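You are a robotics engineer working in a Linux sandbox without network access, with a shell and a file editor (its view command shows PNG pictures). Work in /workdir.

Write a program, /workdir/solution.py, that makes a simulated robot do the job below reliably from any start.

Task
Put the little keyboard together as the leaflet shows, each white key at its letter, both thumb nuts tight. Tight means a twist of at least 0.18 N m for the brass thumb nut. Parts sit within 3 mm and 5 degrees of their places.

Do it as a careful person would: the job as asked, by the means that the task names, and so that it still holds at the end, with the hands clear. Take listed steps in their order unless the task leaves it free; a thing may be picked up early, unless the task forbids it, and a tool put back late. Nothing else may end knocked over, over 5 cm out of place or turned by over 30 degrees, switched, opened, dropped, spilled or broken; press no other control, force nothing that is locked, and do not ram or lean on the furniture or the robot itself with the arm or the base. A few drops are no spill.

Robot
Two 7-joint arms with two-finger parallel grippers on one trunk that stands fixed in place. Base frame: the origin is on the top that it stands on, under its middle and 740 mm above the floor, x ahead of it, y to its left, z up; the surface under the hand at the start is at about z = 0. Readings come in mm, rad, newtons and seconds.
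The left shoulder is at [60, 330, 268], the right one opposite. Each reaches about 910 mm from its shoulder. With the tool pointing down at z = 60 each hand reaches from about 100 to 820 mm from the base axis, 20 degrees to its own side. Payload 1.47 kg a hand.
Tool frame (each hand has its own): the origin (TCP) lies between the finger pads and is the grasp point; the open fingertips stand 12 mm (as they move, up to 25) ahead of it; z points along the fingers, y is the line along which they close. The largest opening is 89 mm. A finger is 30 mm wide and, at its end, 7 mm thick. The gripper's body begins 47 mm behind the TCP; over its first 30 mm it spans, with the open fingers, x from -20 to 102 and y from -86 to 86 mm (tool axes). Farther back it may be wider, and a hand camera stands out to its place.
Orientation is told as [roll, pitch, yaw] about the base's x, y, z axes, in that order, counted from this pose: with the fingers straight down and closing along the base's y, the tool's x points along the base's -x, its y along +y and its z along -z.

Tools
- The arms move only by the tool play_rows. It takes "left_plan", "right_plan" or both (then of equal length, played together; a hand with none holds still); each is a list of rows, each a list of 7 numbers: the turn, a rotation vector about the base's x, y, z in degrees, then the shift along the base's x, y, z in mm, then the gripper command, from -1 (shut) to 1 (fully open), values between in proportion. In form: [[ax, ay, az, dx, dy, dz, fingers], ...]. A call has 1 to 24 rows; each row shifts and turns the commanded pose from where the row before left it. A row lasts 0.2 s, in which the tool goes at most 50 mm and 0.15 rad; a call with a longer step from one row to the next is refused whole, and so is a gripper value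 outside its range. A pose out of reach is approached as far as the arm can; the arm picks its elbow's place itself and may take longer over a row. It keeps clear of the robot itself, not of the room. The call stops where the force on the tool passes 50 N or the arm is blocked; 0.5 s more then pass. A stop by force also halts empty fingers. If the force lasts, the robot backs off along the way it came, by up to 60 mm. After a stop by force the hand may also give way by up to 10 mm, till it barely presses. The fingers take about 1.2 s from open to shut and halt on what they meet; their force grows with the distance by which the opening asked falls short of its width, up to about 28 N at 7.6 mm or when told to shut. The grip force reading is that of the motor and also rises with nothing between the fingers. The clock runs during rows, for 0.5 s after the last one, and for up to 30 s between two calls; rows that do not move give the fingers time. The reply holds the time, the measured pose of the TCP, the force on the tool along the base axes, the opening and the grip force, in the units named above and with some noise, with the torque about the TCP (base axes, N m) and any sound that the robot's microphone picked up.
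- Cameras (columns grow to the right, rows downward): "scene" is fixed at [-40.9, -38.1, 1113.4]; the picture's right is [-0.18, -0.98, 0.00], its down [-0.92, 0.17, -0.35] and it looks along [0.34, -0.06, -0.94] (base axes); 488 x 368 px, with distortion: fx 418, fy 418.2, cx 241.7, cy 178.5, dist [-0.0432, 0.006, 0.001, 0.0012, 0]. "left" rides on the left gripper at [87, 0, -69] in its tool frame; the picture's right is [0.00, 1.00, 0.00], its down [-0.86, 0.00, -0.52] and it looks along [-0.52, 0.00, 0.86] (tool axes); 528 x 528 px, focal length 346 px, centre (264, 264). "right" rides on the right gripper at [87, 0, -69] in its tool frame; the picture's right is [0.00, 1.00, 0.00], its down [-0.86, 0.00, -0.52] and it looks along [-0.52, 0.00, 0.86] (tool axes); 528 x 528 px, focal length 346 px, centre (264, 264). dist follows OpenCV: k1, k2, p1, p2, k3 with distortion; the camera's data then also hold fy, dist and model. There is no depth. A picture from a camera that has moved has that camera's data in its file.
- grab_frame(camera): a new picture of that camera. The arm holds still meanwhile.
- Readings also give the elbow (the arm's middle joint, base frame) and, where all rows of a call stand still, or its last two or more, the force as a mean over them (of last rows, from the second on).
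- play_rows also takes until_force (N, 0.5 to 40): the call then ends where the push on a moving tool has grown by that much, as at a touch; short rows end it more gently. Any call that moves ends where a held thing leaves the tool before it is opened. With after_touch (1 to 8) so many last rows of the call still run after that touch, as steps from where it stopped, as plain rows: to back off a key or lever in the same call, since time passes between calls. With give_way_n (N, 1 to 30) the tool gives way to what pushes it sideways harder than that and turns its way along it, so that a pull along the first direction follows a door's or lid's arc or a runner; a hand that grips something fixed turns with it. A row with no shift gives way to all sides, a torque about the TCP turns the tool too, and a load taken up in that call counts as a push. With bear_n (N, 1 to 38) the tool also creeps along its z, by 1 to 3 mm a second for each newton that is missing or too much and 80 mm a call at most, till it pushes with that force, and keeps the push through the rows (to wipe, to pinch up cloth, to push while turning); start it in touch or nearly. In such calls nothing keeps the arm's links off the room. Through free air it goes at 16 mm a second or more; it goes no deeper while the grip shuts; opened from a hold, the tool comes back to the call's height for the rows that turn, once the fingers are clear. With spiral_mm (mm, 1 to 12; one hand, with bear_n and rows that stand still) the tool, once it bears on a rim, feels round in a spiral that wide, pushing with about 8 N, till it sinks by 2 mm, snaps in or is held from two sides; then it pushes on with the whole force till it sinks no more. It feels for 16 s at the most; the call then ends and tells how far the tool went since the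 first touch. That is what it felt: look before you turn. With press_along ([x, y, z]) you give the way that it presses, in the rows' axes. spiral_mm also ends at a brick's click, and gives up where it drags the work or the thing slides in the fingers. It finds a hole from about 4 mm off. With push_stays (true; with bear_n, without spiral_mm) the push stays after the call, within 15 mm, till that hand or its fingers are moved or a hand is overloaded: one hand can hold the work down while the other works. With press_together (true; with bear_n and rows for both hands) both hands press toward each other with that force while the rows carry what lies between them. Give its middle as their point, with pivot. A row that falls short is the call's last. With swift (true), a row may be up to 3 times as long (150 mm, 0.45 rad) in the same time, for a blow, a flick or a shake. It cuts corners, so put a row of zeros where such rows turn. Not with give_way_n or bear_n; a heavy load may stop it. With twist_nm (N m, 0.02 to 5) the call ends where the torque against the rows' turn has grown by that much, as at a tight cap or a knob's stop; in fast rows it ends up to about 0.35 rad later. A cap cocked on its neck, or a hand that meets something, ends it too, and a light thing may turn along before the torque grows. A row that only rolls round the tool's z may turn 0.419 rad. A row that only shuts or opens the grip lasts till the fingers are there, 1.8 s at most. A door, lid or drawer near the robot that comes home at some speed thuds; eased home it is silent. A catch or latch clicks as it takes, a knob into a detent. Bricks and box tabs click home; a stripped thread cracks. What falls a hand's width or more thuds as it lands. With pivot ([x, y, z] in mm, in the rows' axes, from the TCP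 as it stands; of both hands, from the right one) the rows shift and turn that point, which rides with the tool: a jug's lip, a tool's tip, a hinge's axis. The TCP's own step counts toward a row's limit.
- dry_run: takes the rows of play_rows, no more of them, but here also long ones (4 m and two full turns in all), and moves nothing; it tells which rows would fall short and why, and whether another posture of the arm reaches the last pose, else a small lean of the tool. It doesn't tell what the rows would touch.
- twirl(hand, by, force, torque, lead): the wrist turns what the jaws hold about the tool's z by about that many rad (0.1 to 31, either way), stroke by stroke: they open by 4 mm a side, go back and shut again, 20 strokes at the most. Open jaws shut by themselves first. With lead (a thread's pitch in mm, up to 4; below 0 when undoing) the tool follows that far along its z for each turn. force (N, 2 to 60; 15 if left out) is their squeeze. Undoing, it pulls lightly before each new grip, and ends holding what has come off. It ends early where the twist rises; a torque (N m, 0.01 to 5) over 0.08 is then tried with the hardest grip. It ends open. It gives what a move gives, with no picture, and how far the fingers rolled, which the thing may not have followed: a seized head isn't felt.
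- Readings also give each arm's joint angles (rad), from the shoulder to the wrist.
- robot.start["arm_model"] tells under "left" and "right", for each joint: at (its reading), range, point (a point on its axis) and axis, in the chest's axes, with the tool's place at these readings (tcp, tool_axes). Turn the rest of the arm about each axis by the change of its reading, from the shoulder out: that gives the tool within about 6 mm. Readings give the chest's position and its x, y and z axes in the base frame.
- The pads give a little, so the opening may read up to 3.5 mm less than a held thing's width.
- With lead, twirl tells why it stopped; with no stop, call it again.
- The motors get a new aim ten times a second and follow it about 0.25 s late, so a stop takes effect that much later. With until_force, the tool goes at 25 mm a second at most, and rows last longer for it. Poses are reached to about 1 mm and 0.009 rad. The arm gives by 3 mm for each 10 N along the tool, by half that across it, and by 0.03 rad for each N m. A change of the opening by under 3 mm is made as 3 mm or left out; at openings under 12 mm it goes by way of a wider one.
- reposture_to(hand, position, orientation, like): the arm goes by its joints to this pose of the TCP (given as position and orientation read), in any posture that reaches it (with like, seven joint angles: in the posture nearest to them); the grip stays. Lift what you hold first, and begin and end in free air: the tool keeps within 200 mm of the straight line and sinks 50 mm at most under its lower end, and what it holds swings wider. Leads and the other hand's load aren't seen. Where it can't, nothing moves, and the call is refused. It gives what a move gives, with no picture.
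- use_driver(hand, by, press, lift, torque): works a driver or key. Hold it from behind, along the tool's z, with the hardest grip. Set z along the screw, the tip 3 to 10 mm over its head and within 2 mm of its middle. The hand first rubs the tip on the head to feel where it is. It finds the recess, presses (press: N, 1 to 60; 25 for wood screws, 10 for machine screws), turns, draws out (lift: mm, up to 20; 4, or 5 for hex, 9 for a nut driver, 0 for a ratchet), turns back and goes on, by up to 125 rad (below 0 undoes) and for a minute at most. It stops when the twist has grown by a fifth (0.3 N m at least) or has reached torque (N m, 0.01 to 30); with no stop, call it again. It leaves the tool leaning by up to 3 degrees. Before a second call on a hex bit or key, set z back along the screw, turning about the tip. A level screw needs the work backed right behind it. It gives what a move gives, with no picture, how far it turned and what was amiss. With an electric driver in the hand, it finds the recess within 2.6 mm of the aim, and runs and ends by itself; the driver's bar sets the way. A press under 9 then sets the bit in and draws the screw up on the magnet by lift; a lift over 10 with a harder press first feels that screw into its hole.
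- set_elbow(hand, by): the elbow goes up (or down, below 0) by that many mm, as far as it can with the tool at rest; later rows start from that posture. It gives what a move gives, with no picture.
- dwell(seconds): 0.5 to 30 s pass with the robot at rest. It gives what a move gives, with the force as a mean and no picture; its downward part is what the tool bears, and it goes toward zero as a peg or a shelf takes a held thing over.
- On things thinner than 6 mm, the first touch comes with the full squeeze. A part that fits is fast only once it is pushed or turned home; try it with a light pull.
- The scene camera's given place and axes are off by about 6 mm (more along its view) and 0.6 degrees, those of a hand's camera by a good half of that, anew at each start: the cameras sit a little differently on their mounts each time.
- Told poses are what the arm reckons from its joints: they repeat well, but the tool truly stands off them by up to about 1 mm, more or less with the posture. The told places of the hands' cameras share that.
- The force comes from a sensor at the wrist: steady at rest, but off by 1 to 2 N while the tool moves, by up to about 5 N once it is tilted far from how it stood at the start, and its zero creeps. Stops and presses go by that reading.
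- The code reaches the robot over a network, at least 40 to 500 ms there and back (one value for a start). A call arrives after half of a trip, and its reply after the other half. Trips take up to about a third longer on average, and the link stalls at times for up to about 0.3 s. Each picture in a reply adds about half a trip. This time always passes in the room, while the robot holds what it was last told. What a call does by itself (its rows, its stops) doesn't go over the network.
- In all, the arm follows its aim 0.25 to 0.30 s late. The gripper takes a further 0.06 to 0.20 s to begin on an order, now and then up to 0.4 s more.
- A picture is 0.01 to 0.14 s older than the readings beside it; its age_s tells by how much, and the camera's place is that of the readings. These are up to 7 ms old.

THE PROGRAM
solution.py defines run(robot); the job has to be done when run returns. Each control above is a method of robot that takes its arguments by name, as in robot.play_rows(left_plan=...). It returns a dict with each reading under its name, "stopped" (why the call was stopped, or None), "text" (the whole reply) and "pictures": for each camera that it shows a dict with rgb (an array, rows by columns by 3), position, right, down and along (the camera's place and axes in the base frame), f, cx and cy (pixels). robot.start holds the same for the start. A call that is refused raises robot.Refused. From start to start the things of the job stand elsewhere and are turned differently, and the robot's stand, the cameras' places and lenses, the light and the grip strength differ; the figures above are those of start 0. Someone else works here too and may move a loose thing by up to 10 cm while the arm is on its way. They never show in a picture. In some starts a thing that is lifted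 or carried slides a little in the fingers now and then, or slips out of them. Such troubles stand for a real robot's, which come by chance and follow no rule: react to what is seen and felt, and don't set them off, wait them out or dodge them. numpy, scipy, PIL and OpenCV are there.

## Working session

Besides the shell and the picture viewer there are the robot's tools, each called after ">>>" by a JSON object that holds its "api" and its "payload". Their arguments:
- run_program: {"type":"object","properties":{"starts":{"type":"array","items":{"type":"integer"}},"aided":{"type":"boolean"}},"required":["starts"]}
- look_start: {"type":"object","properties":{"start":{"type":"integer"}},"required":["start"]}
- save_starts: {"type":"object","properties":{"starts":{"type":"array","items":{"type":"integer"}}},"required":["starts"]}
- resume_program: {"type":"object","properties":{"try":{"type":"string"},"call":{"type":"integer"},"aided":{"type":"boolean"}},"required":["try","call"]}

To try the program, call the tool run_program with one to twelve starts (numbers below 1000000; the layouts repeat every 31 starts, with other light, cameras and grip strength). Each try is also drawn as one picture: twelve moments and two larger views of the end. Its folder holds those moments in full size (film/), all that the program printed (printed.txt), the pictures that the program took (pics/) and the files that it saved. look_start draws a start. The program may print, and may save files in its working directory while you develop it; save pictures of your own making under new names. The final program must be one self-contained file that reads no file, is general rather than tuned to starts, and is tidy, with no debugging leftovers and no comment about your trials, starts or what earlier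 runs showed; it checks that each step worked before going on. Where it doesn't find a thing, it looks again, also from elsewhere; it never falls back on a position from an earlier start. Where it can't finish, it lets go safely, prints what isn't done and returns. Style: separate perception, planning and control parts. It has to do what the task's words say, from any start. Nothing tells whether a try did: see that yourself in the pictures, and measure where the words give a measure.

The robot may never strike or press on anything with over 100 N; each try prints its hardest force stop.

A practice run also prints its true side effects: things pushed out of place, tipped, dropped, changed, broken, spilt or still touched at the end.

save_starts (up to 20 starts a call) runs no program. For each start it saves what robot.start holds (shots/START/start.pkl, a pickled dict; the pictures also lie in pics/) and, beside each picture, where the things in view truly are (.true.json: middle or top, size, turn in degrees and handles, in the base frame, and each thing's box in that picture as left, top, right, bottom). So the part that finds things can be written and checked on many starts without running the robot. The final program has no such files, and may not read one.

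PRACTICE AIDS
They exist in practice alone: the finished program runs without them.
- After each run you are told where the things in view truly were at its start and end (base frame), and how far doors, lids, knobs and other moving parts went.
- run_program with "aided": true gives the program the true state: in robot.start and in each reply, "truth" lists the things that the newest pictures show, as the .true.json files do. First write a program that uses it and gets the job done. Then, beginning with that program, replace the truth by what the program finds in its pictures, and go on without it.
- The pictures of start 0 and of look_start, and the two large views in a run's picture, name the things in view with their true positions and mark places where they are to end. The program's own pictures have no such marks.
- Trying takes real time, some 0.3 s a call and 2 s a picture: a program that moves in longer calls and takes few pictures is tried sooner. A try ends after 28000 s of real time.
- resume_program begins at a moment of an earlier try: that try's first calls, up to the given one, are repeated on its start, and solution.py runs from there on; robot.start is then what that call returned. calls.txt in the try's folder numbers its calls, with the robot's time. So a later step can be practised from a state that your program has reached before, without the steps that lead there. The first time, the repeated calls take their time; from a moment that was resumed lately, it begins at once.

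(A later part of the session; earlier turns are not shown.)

```bash
cd /workdir; cat src/40_kinematics.py src/50_planning.py src/60_control.py
```

```text
# =============================================================================
# Planning
# =============================================================================

JOINT_RESERVE = np.array([0.15, 0.15, 0.15, 0.04, 0.15, 0.15, 0.2])
FINGERS_DOWN = pose(axes=np.diag([1.0, -1.0, -1.0]))


class Kinematics:
    """One arm's chain, solved with the elbow up in the plane of the shoulder."""

    def __init__(self, start, name):
        model, chest = start["arm_model"][name], np.array(start["chest position"], float)
        self.rest = np.array(model["at"])
        self.low, self.high = np.array(model["range"]).T
        self.points = np.array(model["point"]) + chest
        self.axes = unit(model["axis"])
        self.tool = pose(np.array(model["tcp"]) + chest, np.array(model["tool_axes"]).T)
        self.shoulder = self.points[0]
        self.side = np.sign(self.shoulder[1])
        self.spin_sign = -np.sign(self.axes[6] @ self.tool[:3, 2])

    def forward(self, joints):
        """The tool's pose and the Jacobian."""
        chain, points, axes = np.eye(4), [], []
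        for point, axis, angle in zip(self.points, self.axes, joints - self.rest):
            points.append(apply(chain, point))
            axes.append(chain[:3, :3] @ axis)
            link = turn(axis * angle)
            link[:3, 3] = point - link[:3, :3] @ point
            chain = chain @ link
        tool = chain @ self.tool
        return tool, np.c_[np.cross(axes, tool[:3, 3] - points), axes].T

    def polar(self, tool):
        """The pose as bearing, radius and height about the shoulder, two leans and a spin."""
        offset = tool[:3, 3] - self.shoulder
        local = turn(-Z * heading(offset)) @ pose(axes=tool[:3, :3])
        lean = unit(np.cross(-Z, local[:3, 2])) * angle_between(-Z, local[:3, 2])
        spin = heading((turn(-lean) @ local)[:3, 0])
        return np.array([heading(offset), np.hypot(*offset[:2]), tool[2, 3], lean[0], lean[1], spin])

    def from_polar(self, polar):
        bearing, radius, height, lean_x, lean_y, spin = polar
        return (shift(*self.shoulder[:2]) @ turn(Z * bearing) @ shift(radius, 0, height)
                @ turn((lean_x, lean_y, 0)) @ turn(Z * spin) @ FINGERS_DOWN)

    def solve(self, tool):
        """The joint angles for a pose, or None where it is out of reach."""
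        polar = self.polar(tool)
        if not (abs(polar[0]) < 2.0 and 90 < polar[1] < 800):
            return None
        joints = np.array([polar[0] * self.axes[0, 2], 0, 0, 2.0, 0, 1.1, polar[5] * self.spin_sign])
        free = [0, 1, 3, 4, 5, 6]
        scale = np.array([1, 1, 1, 300, 300, 300.0])
        for _ in range(40):
            reached, jacobian = self.forward(joints)
            error = difference(tool, reached) * scale
            if np.abs(error).max() < 0.2:
                joints[[4, 6]] = wrap(joints[[4, 6]])
                return joints if self.margin(joints) > 0 else None
            j = jacobian[:, free] * scale[:, None]
            step = np.linalg.solve(j.T @ j + 100 * np.eye(6), j.T @ error)
            joints[free] += step / max(1, np.abs(step).max() / 0.4)
        return None

    def margin(self, joints):
        """How far the joints stay from their ends, and elbow and wrist from being straight."""
        room = np.minimum(joints - self.low, self.high - joints) - JOINT_RESERVE
        return min(room.min(), joints[3] - 0.75, joints[5] - 0.3)

    def reaches(self, *tools):
        return all(self.solve(tool) is not None for tool in tools)


CLEAR_HEIGHT = 100.0  # hand and load stay above this on their way
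APPROACH = 32.0
ARMS_APART = 270.0
MEETING_PLACE = np.array([400.0, 0.0, 190.0])


def lean(tool):
    return angle_between(tool[:3, 2], -Z)


def backed_off(tool, distance):
    return tool @ shift(z=-distance)


def hand_at(tool, narrow, wide):
    return [(hand_shape(int(narrow), round(wide)), tool)]


class Hold:
    """A part in a hand: the grip, and the part's pose in the tool frame."""

    def __init__(self, part, grip, symmetry):
        self.part, self.grip, self.width = part, grip, grip.width
        self.pose = inverse(symmetry @ grip.tool)
        self.release = self.width + 5.5

    def take(self, local):
        """Notes where the part stood in the tool frame as the pads closed on it and centred it."""
        off = difference(local @ inverse(self.pose), np.eye(4))
        self.pose = nudged(np.eye(4), off * (1, 0, 1, 0, 1, 0)) @ self.pose


def lowest_point(tool, hold):
    low = apply(tool, hand_shape(10, 89).corners)[:, 2].min()
    return min(low, apply(tool @ hold.pose, hold.part.shape.corners)[:, 2].min()) if hold else low


def lifted(tool, hold=None):
    """The pose raised until hand and load are clear of all that lies on the bench."""
    return shift(z=max(0, CLEAR_HEIGHT - lowest_point(tool, hold))) @ tool


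def overview_pose(x, y, height=420.0):
    """The tool's pose that has the camera look straight down from a place."""
    return shift(x, y, height) @ turn(-Y * CAMERA_SLANT) @ FINGERS_DOWN @ pose(-CAMERA_PLACE)


class Planner:
    """Chooses hands, grips, places and ways. An arm is given by its Kinematics."""

    def __init__(self, bench, arms):
        self.bench, self.arms = bench, arms

    def other(self, arm):
        return next(a for a in self.arms if a is not arm)

    def room(self, placed, but=None):
        return gap(placed, self.bench.obstacles(but))

    def parking(self, arm):
        board_y = 0 if self.bench.board is None else self.bench.board[1, 3]
        return arm.from_polar([arm.side * np.clip(0.6 + arm.side * board_y / 400, 0, 1.1), 260, 280, 0, 0, 0])

    def reaches(self, arm, *tools):
        """Whether an arm gets to these poses and stays away from the other one, which is parked."""
        other = self.other(arm)
        taken = np.linspace(other.shoulder[:2], self.parking(other)[:2, 3], 5)
        return all(np.linalg.norm(taken - tool[:2, 3], axis=1).min() > ARMS_APART for tool in tools) and arm.reaches(*tools)

    def way(self, arm, joints, target, hold, depth=2):
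        """The poses by which an arm that moves by its joints gets to a target without dipping or brushing."""
        end = arm.solve(target)
        if end is None or depth == 0 or self.bench.board is None:
            return [target]
        tools = [arm.forward(joints + share * (end - joints))[0] for share in np.linspace(0, 1, 9)]
        moved = [thing for tool in tools[1:-1]
                 for thing in hand_at(tool, 10, 89) + ([(hold.part.shape, tool @ hold.pose)] if hold else [])]
        brushes = gap(moved, self.bench.obstacles()[-2:]) < 15
        if not brushes and min(lowest_point(tool, hold) for tool in tools) > CLEAR_HEIGHT - 12:
            return [target]
        middle = (arm.polar(tools[0]) + arm.polar(target)) / 2
        middle[1:3] = (np.clip(middle[1], 330, 450), middle[2] + 60) if brushes else (middle[1], middle[2] + 10)
        via = lifted(arm.from_polar(middle), hold)
        if arm.solve(via) is None:
            return [target]
        return self.way(arm, joints, via, hold, depth - 1) + self.way(arm, arm.solve(via), target, hold, depth - 1)

    def viewpoints(self, arm, point, height=165.0):
        """Two poses from which an arm's camera sees a point from near by and from either side."""
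        bearing, radius = arm.polar(pose(point))[:2]
        poses = []
        for side in (-1, 1):
            for nearer in range(0, 200, 20):
                reach = np.clip(radius, 215, 650) - nearer
                tool = arm.from_polar([bearing + side * 60 / reach, reach, height, 0, 0, -side * 60 / reach])
                if self.reaches(arm, tool) and self.room(hand_at(tool, 89, 89)) > 20:
                    poses.append(tool)
                    break
        return poses

    def seating(self, arm, hold):
        """The seat for a held part in the chassis' frame, and how far above it the fingers must let go."""
        if not hold.grip.seats:
            return None
        seats = [hold.part.seat @ symmetry for symmetry in hold.part.symmetries]
        options = [(seat, self.bench.chassis @ seat @ inverse(hold.pose)) for seat in seats]
        options = [(seat, tool) for seat, tool in options if lean(tool) < 0.22]
        for seat, tool in sorted(options, key=lambda o: lean(o[1]) + 0.02 * abs(arm.polar(o[1])[5])):
            if self.reaches(arm, tool, lifted(tool, hold)):
                for drop in range(13):
                    if self.room(hand_at(shift(z=drop) @ tool, hold.width, hold.release), hold.part) > 0.7:
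                        return seat, drop
        return None

    def grasp_opening(self, part, tool, width):
        """The widest opening with which the fingers fit around a part, and the room that they then have."""
        rooms = [(self.room(hand_at(tool, width, width + extra), part), width + extra) for extra in (18, 13, 8, 5)]
        room, opening = max(rooms, key=lambda r: min(r[0], (r[1] - width) / 2, 4))
        return opening, room

    def pick(self, part, where, busy=None, direct=False):
        """The best arm, hold and opening to take a part that lies at a pose, or None."""
        options = []
        for symmetry, grip in itertools.product(part.symmetries, part.grips):
            tool = where @ symmetry @ grip.tool
            if lean(tool) < 1.0 and (grip.seats or not direct):
                for arm in self.arms:
                    _, radius, _, _, _, spin = arm.polar(tool)
                    cost = (grip.cost + lean(tool) + 0.05 * (arm is not busy) + 0.03 * abs(spin)
                            + max(0, radius - 600) / 300 + (0 if grip.seats else 2 if grip.along[2] < 0 else 4))
                    options.append((cost, arm, Hold(part, grip, symmetry), tool))
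        best, least = None, np.inf
        for cost, arm, hold, tool in sorted(options, key=lambda o: o[0]):
            if cost >= least:
                break
            before = backed_off(tool, APPROACH)
            if not self.reaches(arm, tool, before, lifted(before), lifted(tool, hold)):
                continue
            opening, room = self.grasp_opening(part, tool, hold.width)
            if room < -1 or gap(hand_at(tool, opening, opening), [(part.shape, where)]) < 1:
                continue
            cost += 0.1 * max(0, 3 - room) ** 2.5 + 0.02 * (hold.width + 18 - opening)
            if hold.grip.seats:
                seating = self.seating(arm, hold)
                cost += 0.05 * seating[1] if seating else np.inf if direct else 2
            elif hold.grip.along[2] >= 0 and cost < least and not self.handover(arm, hold):
                continue
            if cost < least:
                best, least = (arm, hold, opening), cost
        return best

    def resting_place(self, arm, hold):
        """The tool's pose that sets a held part on a free spot of the board, handy for seating it."""
        part, bench, down = hold.part, self.bench, hold.grip.along
        rest = turn(unit(np.cross(down, -Z) + 1e-6 * Y) * angle_between(down, -Z)) @ pose(-part.shape.middle)
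        rest = shift(z=-apply(rest, part.shape.corners)[:, 2].min()) @ rest
        plan = Plan(bench.board[:2, 3] - (240, 520), bench.board[:2, 3] + (240, 520), 4)
        free = bench.board_margin(plan.points) > -8
        for shape, where in bench.obstacles(part):
            points = apply(inverse(where), plan.points[free] + Z * (BOARD_TOP + 7))
            free[free] = shape.distance(points) > 5
        space = cv2.distanceTransform(free.astype(np.uint8), cv2.DIST_L2, 3) * plan.cell
        usual = Hold(part, min(part.grips, key=lambda g: g.cost), np.eye(4))
        takers = [a for a in self.arms if self.seating(a, usual)] or self.arms
        options = []
        for spot in plan.points[::5, ::5][space[::5, ::5] > 20]:
            strain = {a: max(0, abs(np.hypot(*(spot - a.shoulder)[:2]) - 450) - 130) / 100 for a in self.arms}
            for way in turns(Z, 8):
                where = pose(spot + Z * BOARD_TOP, bench.chassis[:3, :3]) @ way @ rest
                room = plan.read(space, apply(where, part.core)).min()
                if room > 16:
                    options.append((strain[arm] + min(strain[a] for a in takers) + 0.1 * abs(heading(way[:3, 0]))
                                    - min(room, 40) / 40 + np.linalg.norm(spot - bench.chassis[:3, 3]) / 2000, where))
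        makeshifts = []
        for _, where in sorted(options, key=lambda o: o[0])[:400]:
            tools = [where @ symmetry @ inverse(hold.pose) for symmetry in part.symmetries]
            tool = min(tools, key=lambda t: lean(t) + 0.02 * abs(arm.polar(t)[5]))
            if (self.reaches(arm, tool, lifted(tool, hold))
                    and self.room(hand_at(tool, hold.width, hold.width + 13), part) > 1):
                if self.pick(part, where, direct=down[2] < 0):
                    return tool
                makeshifts.append(tool)
                if len(makeshifts) > 40:
                    break
        return makeshifts[0] if makeshifts else None

    def handover(self, giver, hold):
        """How the other hand takes a part from nearer its top: both tools' poses and the new hold."""
        part, taker, options = hold.part, self.other(giver), []
        for symmetry, grip in itertools.product(part.symmetries, part.grips):
            relative = hold.pose @ symmetry @ grip.tool
            apart = angle_between(Z, relative[:3, 2])
            if apart > 1.3 and grip.along[2] < hold.grip.along[2]:
                options.append((grip.cost + abs(apart - 1.6) + 0.2 * abs(relative[0, 2] * relative[1, 2]),
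                                relative, Hold(part, grip, symmetry)))
        giving = hand_at(np.eye(4), hold.width, hold.width + 13)
        for _, relative, taken in sorted(options, key=lambda o: o[0]):
            if gap(giving, hand_at(relative, taken.width, taken.width + 18)) < 4:
                continue
            across = unit(Z - relative[:3, 2]) * taker.side
            up = 0.1 * (X + relative[:3, 0]) - Z - relative[:3, 2]
            up = unit(up - across * (up @ across))
            for yaw in (0, 0.4, -0.4, 0.8, -0.8):
                tool = (pose(MEETING_PLACE) @ turn(Z * yaw) @ pose(axes=[np.cross(across, up), across, up])
                        @ shift(z=-fingertip(hold.width)))
                if (giver.reaches(tool, backed_off(tool, 50))
                        and taker.reaches(tool @ relative, backed_off(tool @ relative, 50))):
                    return tool, tool @ relative, taken
        return None


# =============================================================================
# Control
# =============================================================================

MAX_ROWS = 24
ROW_TURN = 0.14
TOUCH_FORCE = 5.0


class Setback(Exception):
    """A step did not work; the job looks again and starts it anew."""


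class Link:
    """The connection to the robot; it keeps the newest readings."""

    def __init__(self, robot):
        self.robot = robot
        self.readings = robot.start

    def call(self, control, **arguments):
        try:
            self.readings = getattr(self.robot, control)(**arguments)
        except self.robot.Refused as refusal:
            raise Setback(f"{control} was refused: {refusal}") from refusal
        return self.readings


class Arm:
    """Moves one arm and keeps track of the pose that it was last told to take, and of what it holds."""

    def __init__(self, link, name):
        self.link, self.name = link, name
        self.kinematics = Kinematics(link.robot.start, name)
        self.camera = Camera()
        self.hold = None
        self.asked_opening = self.opening
        self.aim, self.aim_weight = self.tool, 1

    def reading(self, what):
        return np.array(self.link.readings[f"{self.name}_{what}"], float)

    @property
    def tool(self):
        axes = Rotation.from_euler("xyz", self.reading("orientation")).as_matrix() @ np.diag([-1, 1, -1.0])
        return pose(self.reading("position"), axes)

    @property
    def opening(self):
        return float(self.reading("opening"))

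    @property
    def joints(self):
        return self.reading("joint angles")

    @property
    def load(self):
        """What it holds, as a list of (shape, pose) pairs."""
        return [(self.hold.part.shape, self.tool @ self.hold.pose)] if self.hold else []

    def look(self):
        picture = self.link.robot.grab_frame(camera=self.name)["pictures"][self.name]
        return View(picture, self.camera, self.tool, self.opening)

    def play(self, steps, **options):
        """Plays steps of shift and turn; gives the reason if they were stopped."""
        fingers = float(np.clip(2 * self.asked_opening / FULL_OPENING - 1, -1, 1))
        for first in range(0, len(steps), MAX_ROWS):
            batch = steps[first:first + MAX_ROWS]
            rows = [[*np.degrees(s[3:]).tolist(), *s[:3].tolist(), fingers] for s in batch]
            stopped = self.link.call("play_rows", **{f"{self.name}_plan": rows}, **options)["stopped"]
            if stopped:
                self.aim, self.aim_weight = self.tool, 0
                return stopped
            for step in batch:
                self.aim = nudged(self.aim, step)
        self.settle_aim()
        return None

    def settle_aim(self):
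        """Averages the readings in free air, which scatter about the commanded pose."""
        if np.linalg.norm(self.reading("contact_force")) > 4 + 4 * lean(self.aim):
            return
        error = difference(self.tool, self.aim)
        if np.abs(error[:3]).max() > 2 or np.abs(error[3:]).max() > 0.02:
            self.aim_weight = 0
        self.aim_weight = min(self.aim_weight + 1, 8)
        self.aim = nudged(self.aim, error / self.aim_weight)

    def steps_to(self, target, stride):
        step = difference(target, self.aim)
        count = int(max(np.linalg.norm(step[:3]) / stride, np.linalg.norm(step[3:]) / ROW_TURN)) + 1
        return [step / count] * count

    def check(self, stopped=None):
        if self.hold and self.opening < self.hold.width - 4.5:
            raise Setback("it left the fingers")
        if stopped:
            raise Setback(f"the arm stopped: {stopped}")

    def move(self, target, stride=25.0):
        """Goes straight to a pose near by."""
        self.check(self.play(self.steps_to(target, stride)))

    def feel(self, target, stride=4.0, force=TOUCH_FORCE):
        """Goes straight towards a pose until it touches something; gives the distance that is left."""
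        self.play(self.steps_to(target, stride), until_force=force)
        self.check()
        return float(np.linalg.norm(difference(target, self.tool)[:3]))

    def feel_for_hole(self):
        """Rubs what it holds round in a spiral until it sinks."""
        self.play([np.zeros(6)] * 2, bear_n=6, spiral_mm=5)
        note("spiral", self.link.readings["text"][:300], self.opening, self.tool)  #DEV
        self.aim, self.aim_weight = self.tool, 0
        self.check()

    def reposture(self, target):
        """Goes to a pose by the joints, into the elbow-up posture."""
        joints = self.kinematics.solve(target)
        if joints is None:
            raise Setback("the place is out of reach")
        orientation = Rotation.from_matrix(target[:3, :3] @ np.diag([-1, 1, -1.0])).as_euler("xyz")
        reply = self.link.call("reposture_to", hand=self.name, position=target[:3, 3].tolist(),
                               orientation=orientation.tolist(), like=joints.tolist())
        self.aim, self.aim_weight = self.tool, 1
        self.check(reply["stopped"])

    def set_opening(self, opening):
        self.asked_opening = opening
        if abs(self.opening - opening) > 2:
            self.play([np.zeros(6)] * 2)

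    def grasp(self, hold, where):
        """Shuts the fingers on a part at a pose; tells whether what they met is as wide as the part."""
        wide = self.asked_opening
        self.set_opening(0)
        note("grasp", hold.part.name, self.opening, self.tool)  #DEV
        if -3.5 < self.opening - hold.width < 2.5:
            self.hold = hold
            hold.take(inverse(self.tool) @ where)
        else:
            self.set_opening(wide)
        return self.hold is not None

    def release(self, opening):
        self.hold = None
        self.set_opening(opening)

    def screw(self, torque, lead):
        """Turns what is between the fingers on; tells whether the twist rose to the torque."""
        self.hold, stopped = None, None
        for _ in range(5):
            stopped = self.link.call("twirl", hand=self.name, by=31, force=15, torque=torque, lead=lead)["stopped"]
            note("twirl", stopped, self.opening, self.tool)  #DEV
            if stopped:
                break
        self.aim, self.aim_weight, self.asked_opening = self.tool, 1, self.opening
        return "torque" in (stopped or "")
```

```bash
cd /workdir; cat src/10_geometry.py src/20_kit.py; cat dev/hook.py
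```

```text
"""Puts the little keyboard together as its leaflet shows.

Lengths are in mm, angles in rad. A pose is a 4 x 4 matrix in the base frame.
The file has five parts: geometry, the kit's shapes, perception, planning and
control, followed by the job that ties them together.
"""
import functools
import itertools

import cv2
import numpy as np
from scipy.spatial import ConvexHull
from scipy.spatial.transform import Rotation

# =============================================================================
# Geometry
# =============================================================================

X, Y, Z = np.eye(3)


def unit(v):
    v = np.asarray(v, float)
    return v / np.maximum(np.linalg.norm(v, axis=-1, keepdims=True), 1e-12)


def pose(position=(0, 0, 0), axes=None):
    m = np.eye(4)
    m[:3, 3] = position
    if axes is not None:
        m[:3, :3] = axes
    return m


def shift(x=0.0, y=0.0, z=0.0):
    return pose((x, y, z))


def turn(vector):
    return pose(axes=cv2.Rodrigues(np.asarray(vector, float))[0])


def turn_vector(m):
    return Rotation.from_matrix(m[:3, :3]).as_rotvec()


def inverse(m):
    return pose(-m[:3, :3].T @ m[:3, 3], m[:3, :3].T)


def apply(m, points):
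    return np.asarray(points, float) @ m[:3, :3].T + m[:3, 3]


def nudged(m, step):
    """The pose shifted by step[:3] and turned about its own origin by step[3:]."""
    return pose(m[:3, 3] + step[:3], turn(step[3:])[:3, :3] @ m[:3, :3])


def difference(a, b):
    """The step that nudges pose b onto pose a."""
    return np.r_[a[:3, 3] - b[:3, 3], turn_vector(a[:3, :3] @ b[:3, :3].T)]


def heading(v):
    return float(np.arctan2(v[1], v[0]))


def wrap(angle):
    return (angle + np.pi) % (2 * np.pi) - np.pi


def angle_between(a, b):
    return float(np.arccos(np.clip(unit(a) @ unit(b), -1, 1)))


def levelled(m, centre):
    """The pose tipped about a point of its own until its steepest axis is plumb."""
    steepest = np.abs(m[2, :3]).argmax()
    up = m[:3, steepest] * np.sign(m[2, steepest])
    return nudged(m @ pose(centre), np.r_[0, 0, 0, unit(np.cross(up, Z)) * angle_between(up, Z)]) @ pose(-centre)


class Solid:
    """A convex body, given by its corners."""

    def __init__(self, corners, paint=None):
        hull = ConvexHull(np.array(corners, float))
        self.corners, self.paint = hull.points[hull.vertices], paint
        planes = []
        for plane in hull.equations:
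            if not planes or np.abs(np.array(planes) - plane).max(1).min() > 1e-4:
                planes.append(plane)
        self.planes = np.array(planes)

    def edges(self):
        """Yields each edge's ends, and for its two faces the normal and the span."""
        on = np.abs(self.corners @ self.planes[:, :3].T + self.planes[:, 3]) < 1e-3
        shared = on.T.astype(int) @ on
        for pair in np.argwhere(np.triu(shared, 1) == 2):
            a, b = self.corners[on[:, pair].all(1)]
            along = unit(b - a)
            spans = []
            for face in pair:
                across = self.corners[on[:, face]] - a
                across -= np.outer(across @ along, along)
                spans.append(across[np.argmax((across ** 2).sum(1))])
            yield a, b, self.planes[pair, :3], np.array(spans)


def box(xs, ys, zs, paint=None):
    return Solid(list(itertools.product(xs, ys, zs)), paint)


def prism(xs, profile, paint=None):
    """A profile of (y, z) points drawn out along x."""
    return Solid([(x, y, z) for x in xs for y, z in profile], paint)


def circle(centre, radius, axis=2, count=16):
    angles = np.arange(count) * 2 * np.pi / count
    ring = radius * np.c_[np.cos(angles), np.sin(angles), np.zeros(count)]
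    return np.roll(ring, axis + 1, 1) + centre


def cylinder(centre, radius, length, axis=2, count=16, paint=None):
    ring, half = circle(centre, radius, axis, count), np.eye(3)[axis] * length / 2
    return Solid(np.r_[ring - half, ring + half], paint)


def rectangle(xs, ys, z):
    return np.array([(xs[i], ys[j], z) for i, j in ((0, 0), (1, 0), (1, 1), (0, 1))], float)


class Body:
    """A union of solids that can be asked for distances and lines of sight."""

    def __init__(self, solids):
        self.solids = solids
        self.corners = np.vstack([s.corners for s in solids])
        self.planes = np.vstack([s.planes for s in solids])
        self.firsts = np.cumsum([0] + [len(s.planes) for s in solids[:-1]])
        self.low, self.high = self.corners.min(0), self.corners.max(0)
        self.middle = (self.low + self.high) / 2

    def distance(self, points):
        """A lower bound of each point's distance; below zero inside."""
        heights = points @ self.planes[:, :3].T + self.planes[:, 3]
        return np.maximum.reduceat(heights, self.firsts, 1).min(1)

    def leaves(self, points, rays):
        """At what share of its length each ray last leaves the body; 0 where it misses."""
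        rays = rays + 1e-9
        slabs = np.sort([(self.low - points) / rays, (self.high - points) / rays], 0)
        near = np.maximum(slabs[0].max(1), 0) < np.minimum(slabs[1].min(1), 1)
        shares = np.zeros(len(points))
        if near.any():
            start = points[near] @ self.planes[:, :3].T + self.planes[:, 3] + 0.15
            rate = rays[near] @ self.planes[:, :3].T + 1e-12
            cross = -start / rate
            enter = np.maximum.reduceat(np.where(rate < 0, cross, 0), self.firsts, 1).clip(0, None)
            leave = np.minimum.reduceat(np.where(rate > 0, cross, 1), self.firsts, 1).clip(None, 1)
            shares[near] = np.where(enter < leave, leave, 0).max(1)
        return shares


class Shape(Body):
    """A body with points sampled along its edges and along outlines marked on it.

    Seams between solids of one paint are left out, and so are "rounded" solids.
    """

    def __init__(self, solids, marks=(), spacing=2.5):
        super().__init__(solids)
        self.marks = marks
        lines = [(*edge, s.paint, False) for s in solids for edge in s.edges()]
        for outline, normal in marks:
            for a, b in zip(outline, np.roll(outline, 1, 0)):
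                across = 5 * unit(np.cross(normal, b - a))
                lines.append((a, b, np.array([normal, normal]), np.array([across, -across]), None, True))
        rows = []
        for a, b, normals, spans, paint, marked in lines:
            count = max(1, round(np.linalg.norm(b - a) / spacing))
            rows += [(a + (b - a) * (k + 0.5) / count, unit(b - a), normals, spans, paint, marked)
                     for k in range(count)]
        points, tangents, normals, spans, paints, marked = (np.array(c) for c in zip(*rows))
        keep = paints != "rounded"
        for paint in {s.paint for s in solids}:
            alike = Body([s for s in solids if s.paint == paint])
            own = (paints == paint) & ~marked
            for side in (0, 1):
                beside = points[own] + 0.1 * (normals[own, side] + unit(spans[own, side]))
                keep[own] &= alike.distance(beside) > 0
        self.points, self.tangents = points[keep], tangents[keep]
        self.normals, self.spans, self.marked = normals[keep], spans[keep], marked[keep]
        self.sharp = self.marked | ((self.normals[:, 0] * self.normals[:, 1]).sum(1) < 0.6)


def joined(placed, spacing):
    """One shape made of several (shape, pose) pairs."""
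    return Shape([Solid(apply(where, s.corners), s.paint) for shape, where in placed for s in shape.solids],
                 [(apply(where, line), where[:3, :3] @ normal)
                  for shape, where in placed for line, normal in shape.marks], spacing)


def gap(first, second, horizon=30.0):
    """The distance between two lists of (shape, pose) pairs, as far as it is below a horizon."""
    least = horizon
    for pair in itertools.product(first, second):
        for (body, place), (other, where) in (pair, pair[::-1]):
            points = apply(inverse(place) @ where, np.r_[other.corners, other.points])
            points = points[((points > body.low - least) & (points < body.high + least)).all(1)]
            if len(points):
                least = min(least, body.distance(points).min())
    return least


# =============================================================================
# The kit's shapes
# =============================================================================
# Chassis frame: origin under its middle, x from the low to the high notes,
# y towards the hinge pins, z up. A part's axes are parallel to these when it
# is seated; a key's origin lies under its hole.

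BOARD_SIZE = (360.0, 900.0)
BOARD_TOP = 11.0
BENCH_ENDS, BENCH_BACK = 690.0, 410.0  # from the board's middle; beyond them stands other furniture

KEY_PITCH = 23.5
KEYS_FROM, KEYS_TO = -60.0, 128.0
LANES = [3 * KEY_PITCH / 5] * 5 + [4 * KEY_PITCH / 7] * 7 + [KEY_PITCH]
PIN_X = KEYS_FROM + np.cumsum(LANES) - np.array(LANES) / 2
PIN_Y, PIN_TOP = 69.75, 41.0
STUD_X, STUD_TOP = (-73.0, 141.0), 57.2
WHEEL_X, WHEEL_Y, BLOCK_TOP = (-131.0, -95.0), -40.3, 50.5
KEY_SEAT, WHEEL_SEAT, COVER_SEAT, NUT_SEAT = 18.3, 42.5, 28.8, 45.6

WHITE_LANES = {"C": 0, "D": 2, "E": 4, "F": 5, "G": 7, "A": 9, "B": 11, "C'": 12}
BLACK_LANES = (1, 3, 6, 8, 10)
WHITE_HEIGHT, BLACK_HEIGHT, BLACK_WIDTH, TAB_HEIGHT = 17.9, 29.7, 11.4, 9.9
STICKER_Y, STICKER_RADIUS = -124.2, 8.5
WHEEL_RADIUS, WHEEL_WIDTH = 24.6, 13.8
COVER_SIZE = (236.0, 31.8, 17.0)
NUT_RADIUS, NUT_HEIGHT, NUT_COLLAR, NUT_THREAD = 13.0, 15.7, 5.1, 6.1


def head_x(letter):
    """Where a white key's head and its letter lie along the chassis."""
    return KEYS_FROM + KEY_PITCH * (list(WHITE_LANES).index(letter) + 0.5)


def head_offset(letter):
    return head_x(letter) - PIN_X[WHITE_LANES[letter]]


def chassis_shape():
    keys, deck, rail = (KEYS_FROM, KEYS_TO), 15.0, 18.6
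    solids = [box((-155, 155), (-91.5, 91.5), (0, deck), "rounded")]
    solids += [prism((s * 155, s * 167), [(-93, 0), (93, 0), (93, 37), (-55, 37), (-93, 23)], "rounded")
               for s in (-1, 1)]
    solids += [box(keys, ys, (deck, rail), "felt") for ys in ((55.6, 77.6), (-22.2, -8.2), (-70.2, -42.2))]
    solids.append(box(keys, (-2.1, 47.7), (deck, 16.4), "circuit"))
    for x in PIN_X:
        rings = [circle((x, PIN_Y, z), r, count=8) for z, r in ((rail, 2), (35, 2), (PIN_TOP, 0.6))]
        solids.append(Solid(np.vstack(rings), "brass"))
    for x in STUD_X:
        solids.append(cylinder((x, PIN_Y, (deck + COVER_SEAT) / 2), 7.5, COVER_SEAT - deck, 2, 8, "rounded"))
        solids.append(cylinder((x, PIN_Y, (COVER_SEAT + STUD_TOP) / 2), 3.1, STUD_TOP - COVER_SEAT, 2, 12, "steel"))
    solids += [box((-152.7, -73.3), ys, (deck, BLOCK_TOP), "block") for ys in ((-74, -69), (-11.2, -6.5))]
    for xs in ((-152.7, -139.5), (-122.5, -103.5), (-86.5, -73.3)):
        solids.append(box(xs, (WHEEL_Y - 3.6, WHEEL_Y + 3.6), (deck, 39.8), "block"))
        for s, end in ((-1, -69), (1, -11.2)):
            notch = [(WHEEL_Y + s * y, z) for y, z in ((7.4, BLOCK_TOP), (3.6, 46.8), (3.6, deck))]
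            solids.append(prism(xs, [(end, deck), (end, BLOCK_TOP), *notch], "block"))
    marks = [(rectangle(keys, (-90.9, -74.5), deck), Z)]
    marks += [(circle((x, 22.6, 18), 4, count=10), Z) for x in PIN_X]
    for x in map(head_x, WHITE_LANES):
        solids.append(Solid([(x + s * half, y, z) for s in (-1, 1) for y in (-58.2, -50.2)
                             for half, z in ((8.6, rail), (8.6, 24.5), (5.1, 31.5))], "post"))
        marks.append((rectangle((x - 9.9, x + 9.9), (-90.9, -74.5), deck), Z))
    return Shape(solids, marks, spacing=4.0)


def key_tab():
    return box((-6, 6), (-17.3, 6.8), (0, TAB_HEIGHT)), (circle((0, 0, TAB_HEIGHT), 2.6, count=12), Z)


def white_key_shape(letter):
    middle, tail = head_offset(letter), (LANES[WHITE_LANES[letter]] - 1) / 2
    head = (middle - 11.25, middle + 11.25)
    tab, hole = key_tab()
    solids = [tab, box((-tail, tail), (-96, -17.3), (0, WHITE_HEIGHT)),
              box(head, (-140.2, -96), (0, WHITE_HEIGHT)), box(head, (-142, -140.2), (15.6, WHITE_HEIGHT))]
    sticker = circle((middle, STICKER_Y, WHITE_HEIGHT), STICKER_RADIUS, count=20)
    hollow = rectangle((middle - 9.3, middle + 9.3), (-138, -98), 0)
    return Shape(solids, [hole, (sticker, Z), (hollow, -Z)])


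def black_key_shape():
    tab, hole = key_tab()
    profile = [(-95, 0), (-95, 18), (-90.3, BLACK_HEIGHT), (-17.3, BLACK_HEIGHT), (-17.3, 0)]
    return Shape([tab, prism((-BLACK_WIDTH / 2, BLACK_WIDTH / 2), profile)], [hole], spacing=2.0)


def wheel_shape():
    return Shape([cylinder((0, 0, 0), WHEEL_RADIUS, WHEEL_WIDTH, 0, 32),
                  cylinder((0, 0, 0), 2.8, 30, 0, 10, "steel")])


def cover_shape():
    length, width, height = COVER_SIZE
    reach = (STUD_X[1] - STUD_X[0]) / 2
    marks = [(circle((s * reach, 0, z), 3.7, count=12), normal)
             for s in (-1, 1) for z, normal in ((height, Z), (0, -Z))]
    marks.append((rectangle((-96, 96), (-13, 13), 0), -Z))
    return Shape([box((-length / 2, length / 2), (-width / 2, width / 2), (0, height))], marks, spacing=3.5)


def nut_shape():
    rim = [circle((0, 0, z), NUT_RADIUS - knurl, count=32) for z, knurl in ((NUT_COLLAR, 0.2), (NUT_HEIGHT, 0.55))]
    solids = [Solid(np.vstack(rim)), cylinder((0, 0, NUT_COLLAR / 2), 7, NUT_COLLAR, 2, 12)]
    return Shape(solids, [(circle((0, 0, z), 3.1, count=12), n) for z, n in ((NUT_HEIGHT, Z), (0, -Z))])


def surroundings_shape():
    """The board with its rack, the bench with what borders it, and the leaflet, in the board's frame."""
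    depth, width = np.array(BOARD_SIZE) / 2
    leaflet = [(depth + x, y, z) for x, z in ((24, 0), (160, 270), (200, 270), (200, 0)) for y in (-195, 240)]
    borders = [box((-900, 900), (s * BENCH_ENDS, s * 1200), (0, 200), "rounded") for s in (-1, 1)]
    borders.append(box((BENCH_BACK, 900), (-1200, 1200), (0, 900), "rounded"))
    return Shape([box((-depth, depth), (-width, width), (0, BOARD_TOP)),
                  box((-60, -18), (-300, -195), (BOARD_TOP, BOARD_TOP + 4)),
                  box((-900, 900), (-1200, 1200), (-300, 0), "rounded"), Solid(leaflet), *borders], spacing=8.0)


CHASSIS, SURROUNDINGS = chassis_shape(), surroundings_shape()
SHOULDERS = np.array([(60.0, 330.0), (60.0, -330.0)])
STAND = Shape([cylinder((*place, 160), 66, 320) for place in SHOULDERS] + [cylinder((10, 0, 500), 50, 1000)],
              spacing=25.0)

# The hand, in its tool frame.
FULL_OPENING = 89.0
CAMERA_PLACE, CAMERA_SLANT = np.array([87.0, 0.0, -69.0]), 0.543


def fingertip(opening):
    """How far the fingertips stand ahead of the TCP; they swing on 55 mm links."""
    return np.sqrt(55 ** 2 - (35.5 - (FULL_OPENING - opening) / 2) ** 2) - 30


@functools.lru_cache(maxsize=None)
def finger_solids(opening):
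    half, tip = opening / 2, fingertip(opening)
    outlines = [(15, [(half, tip), (half + 7, tip), (half + 7, tip - 40), (half, tip - 40)]),
                (15, [(half, tip - 15), (half + 11, tip - 17), (half + 11, tip - 41), (half, tip - 41)]),
                (17, [(half + 4, tip - 40), (half + 17, tip - 40), (half + 42, tip - 72),
                      (45, -100), (10, -80), (half + 1, tip - 52)])]
    return [prism((-width, width), [(s * y, z) for y, z in outline])
            for s in (-1, 1) for width, outline in outlines]


def pad_edges(opening):
    """Points on the edges of the pads that stand out in the hand's picture, their tangents, and the way out."""
    tip = fingertip(opening) - 2
    rows = [((x, s * opening / 2, tip), X, Z) for s in (-1, 1) for x in np.arange(-11, 12, 1.5)]
    rows += [((-14.35, s * opening / 2, tip - z), Z, -X) for s in (-1, 1) for z in np.arange(3, 30, 1.5)]
    return [np.array(column) for column in zip(*rows)]


@functools.lru_cache(maxsize=None)
def hand_shape(narrow, wide):
    """The room that the hand takes up while its fingers move between two openings."""
    fingers = [Solid(np.r_[a.corners, b.corners]) for a, b in zip(finger_solids(narrow), finger_solids(wide))]
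    return Shape(fingers + [box((-20, 20), (-45, 45), (-80, -47)), box((-40, 40), (-52, 52), (-150, -77)),
                            box((-68, -40), (-25, 25), (-140, -85)), box((20, 110), (-30, 30), (-125, -47)),
                            cylinder((0, 0, -225), 50, 150, 2, 8)], spacing=6.0)


class Grip:
    """A way to hold a part: where the fingertips end, where they point, and the camera's side."""

    def __init__(self, tips, along, camera_side, width, cost=0.0, lean=0.0, seats=False):
        tips = np.array(tips) - 12 * abs(np.sin(lean)) * along
        axes = np.c_[camera_side, np.cross(along, camera_side), along]
        self.tool = pose(tips, axes) @ turn(Y * lean) @ shift(z=-fingertip(width))
        self.along, self.width, self.cost, self.seats = along, round(width, 1), cost + abs(lean), seats


def spare_grips(tips, along, across, width, cost=0.5):
    """Grips that serve to move a part or to turn it over, though not to seat it."""
    return [Grip(tips, along, side * across, width, cost, lean)
            for side in (1, -1) for lean in (0, -0.35, 0.35, -0.7, 0.7)]


def turns(axis, count):
    return [turn(axis * 2 * np.pi * k / count) for k in range(count)]


class Part:
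    """One loose piece of the kit, and what is known of it.

    paint, footprints: its colour, and the lengths and widths of the patch that it may show from above
    rests: the ways in which it may lie when that patch runs along x
    symmetries: the turns that leave it as it is
    entry, leeway: how high over its seat it first meets the chassis, and from how far it finds its own way
    pose, last_seen: where it lies loose, and where it is to be looked for
    seated: its pose in the chassis' frame, once it is in place
    """

    letter, axis, leeway, needs_turning = None, None, 3.5, False
    symmetries = [np.eye(4)]

    def __init__(self, name, shape, seat):
        self.name, self.shape, self.seat = name, shape, seat
        self.pose, self.last_seen, self.seated = None, None, None
        points = np.random.default_rng(0).uniform(shape.low, shape.high, (400, 3))
        self.core = points[shape.distance(points) < -1.5]

    def misfit(self, where):
        """How far a pose in the chassis' frame is from the seat: distance and angle."""
        distance = np.linalg.norm(apply(where, self.shape.middle) - apply(self.seat, self.shape.middle))
        if self.axis is not None:
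            return distance, min(angle_between((where @ s)[:3, :3] @ self.axis, self.axis) for s in self.symmetries)
        return distance, min(np.linalg.norm(turn_vector(where @ s)) for s in self.symmetries)

    def fits(self, where, distance=2.5, angle=0.07):
        return bool(np.less(self.misfit(where), (distance, angle)).all())


class WhiteKey(Part):
    paint, footprints, entry = "white", [(146, 18)], PIN_TOP - KEY_SEAT
    rests = [turn(Z * np.pi / 2) @ way @ roll for roll in turns(Y, 8) for way in turns(Z, 2)]

    def __init__(self, letter):
        lane = WHITE_LANES[letter]
        super().__init__(f"white key {letter}", white_key_shape(letter), shift(PIN_X[lane], PIN_Y, KEY_SEAT))
        self.letter, tail = letter, LANES[lane] - 1
        self.grips = [Grip((0, y, WHITE_HEIGHT - depth), -Z, Y, tail, abs(y + 68) / 100 + (12 - depth) / 40, seats=True)
                      for y in (-76, -68, -56, -40) for depth in (12, 8)]
        for y in (-68, -40):
            self.grips += spare_grips((0, y, 7), -Z, Y, tail) + spare_grips((0, y, 11), Z, Y, tail)
        for side, shallow in itertools.product((-1, 1), (0, 4, 6.5)):
            tips = (head_offset(letter) - side * shallow, -118, WHITE_HEIGHT / 2)
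            self.grips += spare_grips(tips, side * X, Y, WHITE_HEIGHT, 0.5 + shallow / 20)


class BlackKey(Part):
    paint, footprints, entry = "black", [(100, 15), (90, 30)], PIN_TOP - KEY_SEAT
    rests = [turn(Z * np.pi / 2) @ way @ roll for roll in turns(Y, 4) for way in turns(Z, 2)]

    def __init__(self, number, lane):
        super().__init__(f"black key {number}", black_key_shape(), shift(PIN_X[lane], PIN_Y, KEY_SEAT))
        self.grips = [Grip((0, y, BLACK_HEIGHT - 10), -Z, Y, BLACK_WIDTH, abs(y + 56) / 100, seats=True)
                      for y in (-76, -66, -56, -46, -36)]
        for y in (-78, -56, -36):
            self.grips += spare_grips((0, y, 15), -Z, Y, BLACK_WIDTH, 0.5 + abs(y + 56) / 100)
        self.grips += spare_grips((0, -36, 12), Z, Y, BLACK_WIDTH)
        for side in (-1, 1):
            self.grips += spare_grips((side * 2.5, -80, BLACK_HEIGHT / 2), side * X, Y, BLACK_HEIGHT)
            self.grips += spare_grips((side * 2.5, -32, BLACK_HEIGHT / 2), side * X, Y, BLACK_HEIGHT, 0.7)


class Wheel(Part):
    footprints, entry, leeway, axis = [(42, 42)], BLOCK_TOP + WHEEL_RADIUS - WHEEL_SEAT, 7.0, X
    rests = turns(Z, 12)[:6] + [way @ turn(Y * 1.25) for way in turns(Z, 4)]
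    symmetries = [way @ roll for way in turns(Z, 2) for roll in turns(X, 24)]

    def __init__(self, name, paint, x):
        super().__init__(name, wheel_shape(), shift(x, WHEEL_Y, WHEEL_SEAT))
        self.paint = paint
        self.grips = [Grip((0, 0, 10), -Z, Y, WHEEL_WIDTH, seats=True)]
        self.grips += spare_grips((-4, 0, 0), -X, Z, 2 * WHEEL_RADIUS)


class Cover(Part):
    paint, footprints, entry = "red", [(236, 30)], STUD_TOP - COVER_SEAT
    rests, symmetries = turns(X, 4), turns(Z, 2)

    def __init__(self):
        super().__init__("hinge cover", cover_shape(), shift(np.mean(STUD_X), PIN_Y, COVER_SEAT))
        _, width, height = COVER_SIZE
        self.grips = [Grip((76, 0, height - 8), -Z, side * X, width, seats=True) for side in (-1, 1)]
        for x in (0, 45):
            self.grips += spare_grips((x, 0, height - 11), -Z, X, width, 0.5 + x / 100)
        self.grips += spare_grips((25, 0, 11), Z, X, width)
        for side in (-1, 1):
            self.grips += spare_grips((25, 0, height / 2), side * Y, X, height)


class Nut(Part):
    paint, footprints, entry, leeway, axis = "brass", [(26, 26)], STUD_TOP - NUT_SEAT, 9.0, Z
    rests = turns(X, 2) + [way @ turn(X * np.pi / 2) for way in turns(Z, 8)]
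    symmetries = turns(Z, 12)

    def __init__(self, number, x):
        super().__init__(f"thumb nut {number}", nut_shape(), shift(x, PIN_Y, NUT_SEAT))
        self.needs_turning = True
        self.grips = [Grip((0, 0, NUT_HEIGHT - depth), -Z, X, 2 * NUT_RADIUS, (10 - depth) / 10, seats=True)
                      for depth in (10, 7)]
        self.grips += spare_grips((0, 0, NUT_HEIGHT - 10), -Z, X, 2 * NUT_RADIUS)
        self.grips += [Grip((0, 0, 4), Z, X, 14, 0.5), Grip((0, -4, -11), -Y, Z, 14, 0.5),
                       Grip((0, -4, -11), -Y, -Z, 14, 0.5)]


def kit():
    """The parts, in the order of the leaflet."""
    return ([WhiteKey(letter) for letter in WHITE_LANES]
            + [BlackKey(k + 1, lane) for k, lane in enumerate(BLACK_LANES)]
            + [Wheel("pitch wheel", "orange", WHEEL_X[0]), Wheel("modulation wheel", "grey", WHEEL_X[1]), Cover()]
            + [Nut(k + 1, x) for k, x in enumerate(STUD_X)])


# ---- development only ----
import pickle as _pickle, time as _time, traceback as _tb
_LOG, _NOTES, _PIC, _LINES, _print = [], [], [0], [], print
def print(text):
    _LINES.append(text)
def note(kind, name, value, where=None, part=None, extra=None):
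    _NOTES.append((kind, name, value, where, extra, _PIC[0], len(_LOG)))
    s = "" if where is None else "%s yaw %.1f tilt %.1f" % ((apply(where, part.shape.middle) if part else where[:3, 3]).round(1).tolist(), np.degrees(heading(where[:3, 0])), np.degrees(np.arccos(np.clip(where[2, 2], -1, 1))))
    if extra is not None: s += " d %s %s" % (extra[:3].round(1).tolist(), (extra[3:] * 1000).round().astype(int).tolist())
    print("  #%d p%d %s %s %.2f %s" % (len(_LOG), _PIC[0], kind, name, value, s))
def skip(part):
    return SKIP(part)
class _Recorder:
    def __init__(self, robot):
        self._robot, self.start, self.Refused = robot, robot.start, robot.Refused
    def __getattr__(self, control):
        def call(**arguments):
            try:
                reply = getattr(self._robot, control)(**arguments)
            except self.Refused as e:
                _LOG.append((control, arguments, str(e))); raise
            kept = dict(reply)
            kept["pictures"] = {k: {**p, "rgb": cv2.imencode(".png", np.asarray(p["rgb"], np.uint8))[1]} for k, p in (reply.get("pictures") or {}).items()}
            _PIC[0] += len(kept["pictures"]); _LOG.append((control, arguments, kept))
            if reply["stopped"]: print("  #%d stopped: %s" % (len(_LOG), reply["stopped"][:70]))
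            return reply
        return call
_run = run
def run(robot):
    t = _time.time(), _time.process_time()
    try:
        _run(_Recorder(robot))
    except Exception:
        print("Traceback " + _tb.format_exc()[-850:])
    _pickle.dump(({k: v for k, v in robot.start.items() if k != "pictures"}, _LOG, _NOTES), open("log.pkl", "wb"))
    open("notes.txt", "w").write("\n".join(_LINES) + "\n")
    _print("\n".join(l[:900 if "Traceback" in l else 110] for l in dict.fromkeys(_LINES) if not l.startswith("  #")))
    _print("calls %d pics %d real %.0f cpu %.0f" % (len(_LOG), _PIC[0], _time.time() - t[0], _time.process_time() - t[1]))
```

```bash
cd /workdir; ls dev runs | head -120; cat dev/t11.py; cat dev/off.py; cat dev/stat.py; cat dev/t_rel.py
```

```text
dev:
build.sh
cal0.pkl
cal2.pkl
ch.pkl
e1.py
e2.py
e3.py
e4.py
e5.py
e6.py
ed.py
fing.py
fit0.py
fitch.py
fitparts.py
geo.py
hand.pkl
hook.py
kin0.py
lib0.py
m1.py
off.py
show.py
sift_cal.py
stat.py
t1.py
t10.py
t11.py
t12.py
t13.py
t2.py
t3.py
t4.py
t5.py
t6.py
t7.py
t8.py
t9.py
t_cal.py
t_cal2.py
t_find.py
t_hand.py
t_hand2.py
t_hand3.py
t_ph.py
t_plan.py
t_rel.py
tab.py
tab2.py

runs:
002_start1
004_start0
005_start0
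006_start0
007_start0
008_start0
009_start0
010_start12
010_start21
010_start4
010_start9
011_start128
011_start133
011_start136
011_start145
012_start155
012_start159
012_start160
012_start164
012_start165
012_start167
012_start169
012_start176
012_start178
012_start185
exec(open('dev/off.py').read())
R=Run(136); b=Bench(); b.chassis=R.chassis; b.board=find_board([R[n] for n in range(1,R.ncal+1) if R[n].eye[2]>380])
K=[Kinematics(R.start,n) for n in('left','right')]; P=Planner(b,K)
for i in (7,0,8,14,15,16):
  part=b.parts[i]; out={}
  for g in part.grips:
    if g.along[2]<0: continue
    for arm in K[1:]:
        t=time.time(); h=P.handover(arm,Hold(part,g,np.eye(4)))
        out.setdefault(tuple(g.along.astype(int).tolist()),[]).append('-' if h is None else 'S' if h[2].grip.seats else 'r' if h[2].grip.along[2]<0 else 'h')
  print(part.name,{k:''.join(v) for k,v in out.items()})
part=b.parts[14]
for g in part.grips[1:]:
    hold=Hold(part,g,np.eye(4)); giving=hand_at(np.eye(4),hold.width,hold.width+13); o=[]
    for sy in part.symmetries:
        rel=hold.pose@sy@part.grips[0].tool
        o.append((round(gap(giving,hand_at(rel,13.8,31.8))),round(angle_between(Z,rel[:3,2]),1)))
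    print(round(g.cost,2),sorted(o)[::-1][:6])
import os; os.environ['OPENBLAS_NUM_THREADS']='1'
import pickle,glob,sys,time
for _f in sorted(glob.glob('/workdir/src/*.py')): exec(compile(open(_f).read(),_f,'exec'))
note=lambda *a:None
np.set_printoptions(suppress=True,linewidth=200)
def load(f):
    o,truth,start=pickle.load(open(f,'rb')); cams={h:Camera() for h in('left','right')}; V=[]
    cf=f.replace('data.pkl','cal.pkl'); ch=None
    if os.path.exists(cf):
        ch,m=pickle.load(open(cf,'rb'))
        for h in m: cams[h].mount=m[h]
    for d in o:
        v=View(d['pic'],cams[d['hand']],d['tool'],d['opening']); v.tag=d['tag']; v.hand=d['hand']; v.truth=d['truth']; V.append(v)
    return V,cams,ch,truth,start
def overlay(v,items,sc=1.5,gam=.7,mask=True,around=None):
    im=cv2.resize((255*(v.image/255.)**gam).astype(np.uint8),None,fx=sc,fy=sc,interpolation=cv2.INTER_CUBIC)
    if mask: cv2.drawContours(im,cv2.findContours(cv2.resize(1-v.clear,None,fx=sc,fy=sc),0,1)[0],-1,(255,0,255),1)
    for sh,T in items:
        for p in Outline(v,sh,T).pixels: cv2.circle(im,tuple(np.round(((p+.5)*sc-.5)*4).astype(int).tolist()),3,(0,255,255),-1,cv2.LINE_AA,2)
    if around is not None:
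        c=(v.project(around[0])+.5)*sc-.5; im=cv2.getRectSubPix(im,(around[1],around[1]),tuple(map(float,c)))
    return np.ascontiguousarray(im[...,::-1])
def sheet(ims,cols,f='v/a.png'):
    ims=list(ims)
    while len(ims)%cols: ims.append(ims[0]*0)
    cv2.imwrite(f,np.vstack([np.hstack(ims[i:i+cols]) for i in range(0,len(ims),cols)]))
class Run:
    """Views of a logged run; V[n] is picture number n (as in 'pN' of notes.txt)."""
    def __init__(s,d):
        d=glob.glob('/workdir/runs/*'+str(d))[-1]; s.dir=d
        s.start,s.log,s.notes=pickle.load(open(d+'/log.pkl','rb')); s.cams={h:Camera() for h in('left','right')}; s.pics=[None]; last=s.start; s.cache={}
        for n in s.notes:
            if n[0]=='calibrate': s.cams[n[1]].mount=nudged(np.eye(4),n[4]); s.chassis=n[3]; s.ncal=n[5]
        k=int(d.split('start')[-1]); C=pickle.load(open('/workdir/dev/cal2.pkl','rb'))
        if '/011_' in d:
            s.chassis=C[k][0]
            for h in s.cams: s.cams[h].mount=C[k][1][h]
        for c,a,r in s.log:
            if isinstance(r,str): continue
            if 'left_position' in r: last=r
            for h,p in r['pictures'].items(): s.pics.append((h,p,last))
        if hasattr(s,'ncal'):
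            for h in s.cams: learn_colours(s.cams[h],[s[n] for n in range(1,s.ncal+1) if s.pics[n][0]==h],s.chassis)
    def __getitem__(s,n):
        if n not in s.cache:
            h,p,l=s.pics[n]; T=pose(l[h+'_position'],Rotation.from_euler('xyz',l[h+'_orientation']).as_matrix()@np.diag([-1,1,-1.]))
            v=s.cache[n]=View({**p,'rgb':cv2.imdecode(p['rgb'],-1)},s.cams[h],T,l[h+'_opening']); v.hand=h; v.n=n
        return s.cache[n]
    def at(s,n,kind): return [x for x in s.notes if x[5]==n and x[0]==kind]
    def show(s,n,sc=1.,gam=.7,chassis=False,**k):
        P={p.name:p for p in KIT}
        it=[(P[x[1]].shape,x[3]) for x in s.notes if x[5]==n and x[0] in('inhand','still','search','sits') and x[3] is not None]
        if chassis: it.append((CHASSIS,(s.at(n,'chassis') or [[0,0,0,s.chassis]])[0][3]))
        return overlay(s[n],it,sc,gam,**k)
KIT=kit(); PART={p.name:p for p in KIT}
import sys,glob,pickle,numpy as np
for d in sorted(glob.glob('/workdir/runs/%s*'%sys.argv[1])):
    st,log,N=pickle.load(open(d+'/log.pkl','rb')); L=[l for l in open(d+'/notes.txt').read().split('\n')]
    mn={k:min([x[2] for x in N if x[0]==k] or [9]) for k in('inhand','chassis','sits','still')}
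    print(d[-8:],'cal',[round(x[2],2) for x in N if x[0]=='calibrate'],' '.join('%s %.2f'%kv for kv in mn.items()),'grasps',sum(x[0]=='grasp' for x in N))
    for x in N:
        e=x[4]; s=None
        if x[0]=='inhand' and (np.abs(e[:3]).max()>2.5 or abs(e[4])>.03 or x[2]<.5): s='inhand %.2f %s %.0f'%(x[2],e[:3].round(1),e[4]*1e3)
        if x[0]=='down' and e[2]>x[2]+(8.5 if 'nut' in x[1] else 3): s='MISS %.1f'%e[2]
        if x[0]=='spiral': s='spiral'
        if x[0]=='sits' and x[2]<.6: s='sits %.2f %s'%(x[2],e[:3].round(1))
        if x[0]=='still' and x[2]<.55: s='still %.2f'%x[2]
        if s: print('    #%d p%d'%(x[6],x[5]),x[1][:200],s)
exec(open('dev/off.py').read())
rng=np.random.default_rng(0)
for s in (155,169,185,160,164):
    R=Run(s); b=Bench(); 
    V=[(min((R[n] for n in range(1,R.ncal+1) if R[n].eye[2]>380),key=lambda v:abs(v.eye[1]-R.chassis[1,3])),0)]
    for n in sorted({x[5] for x in R.notes if x[0]=='sits'}):
        if len(R.at(n,'sits'))>5: V.append((R[n],len(R.at(n,'sits'))))
    for v,k in V:
        for p in b.parts[:k]: p.seated=p.seat
        if k: b.set_seated(p,p.seat)
        o=[];t=time.time()
        for i in range(3):
            b.chassis=w=nudged(R.chassis,np.r_[rng.uniform(-70,70,2),0,0,0,rng.uniform(-.4,.4)]); ok=b.relocate_chassis(v,())
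            o.append((int(ok),round(float(np.abs(difference(b.chassis,R.chassis)).max()),1),round(float(support(b.assembly,b.chassis,[v],())),2),round(float(support(b.assembly,fit(b.assembly,w,[v],(),FLAT_SLACK,(3,2,1)),[v],())),2)))
        print(s,k,o,'one key off %.2f'%support(b.assembly,fit(b.assembly,R.chassis@shift(23.5 if k else 13.7),[v],(),FLAT_SLACK,(3,2,1)),[v],()),round(time.time()-t))
```

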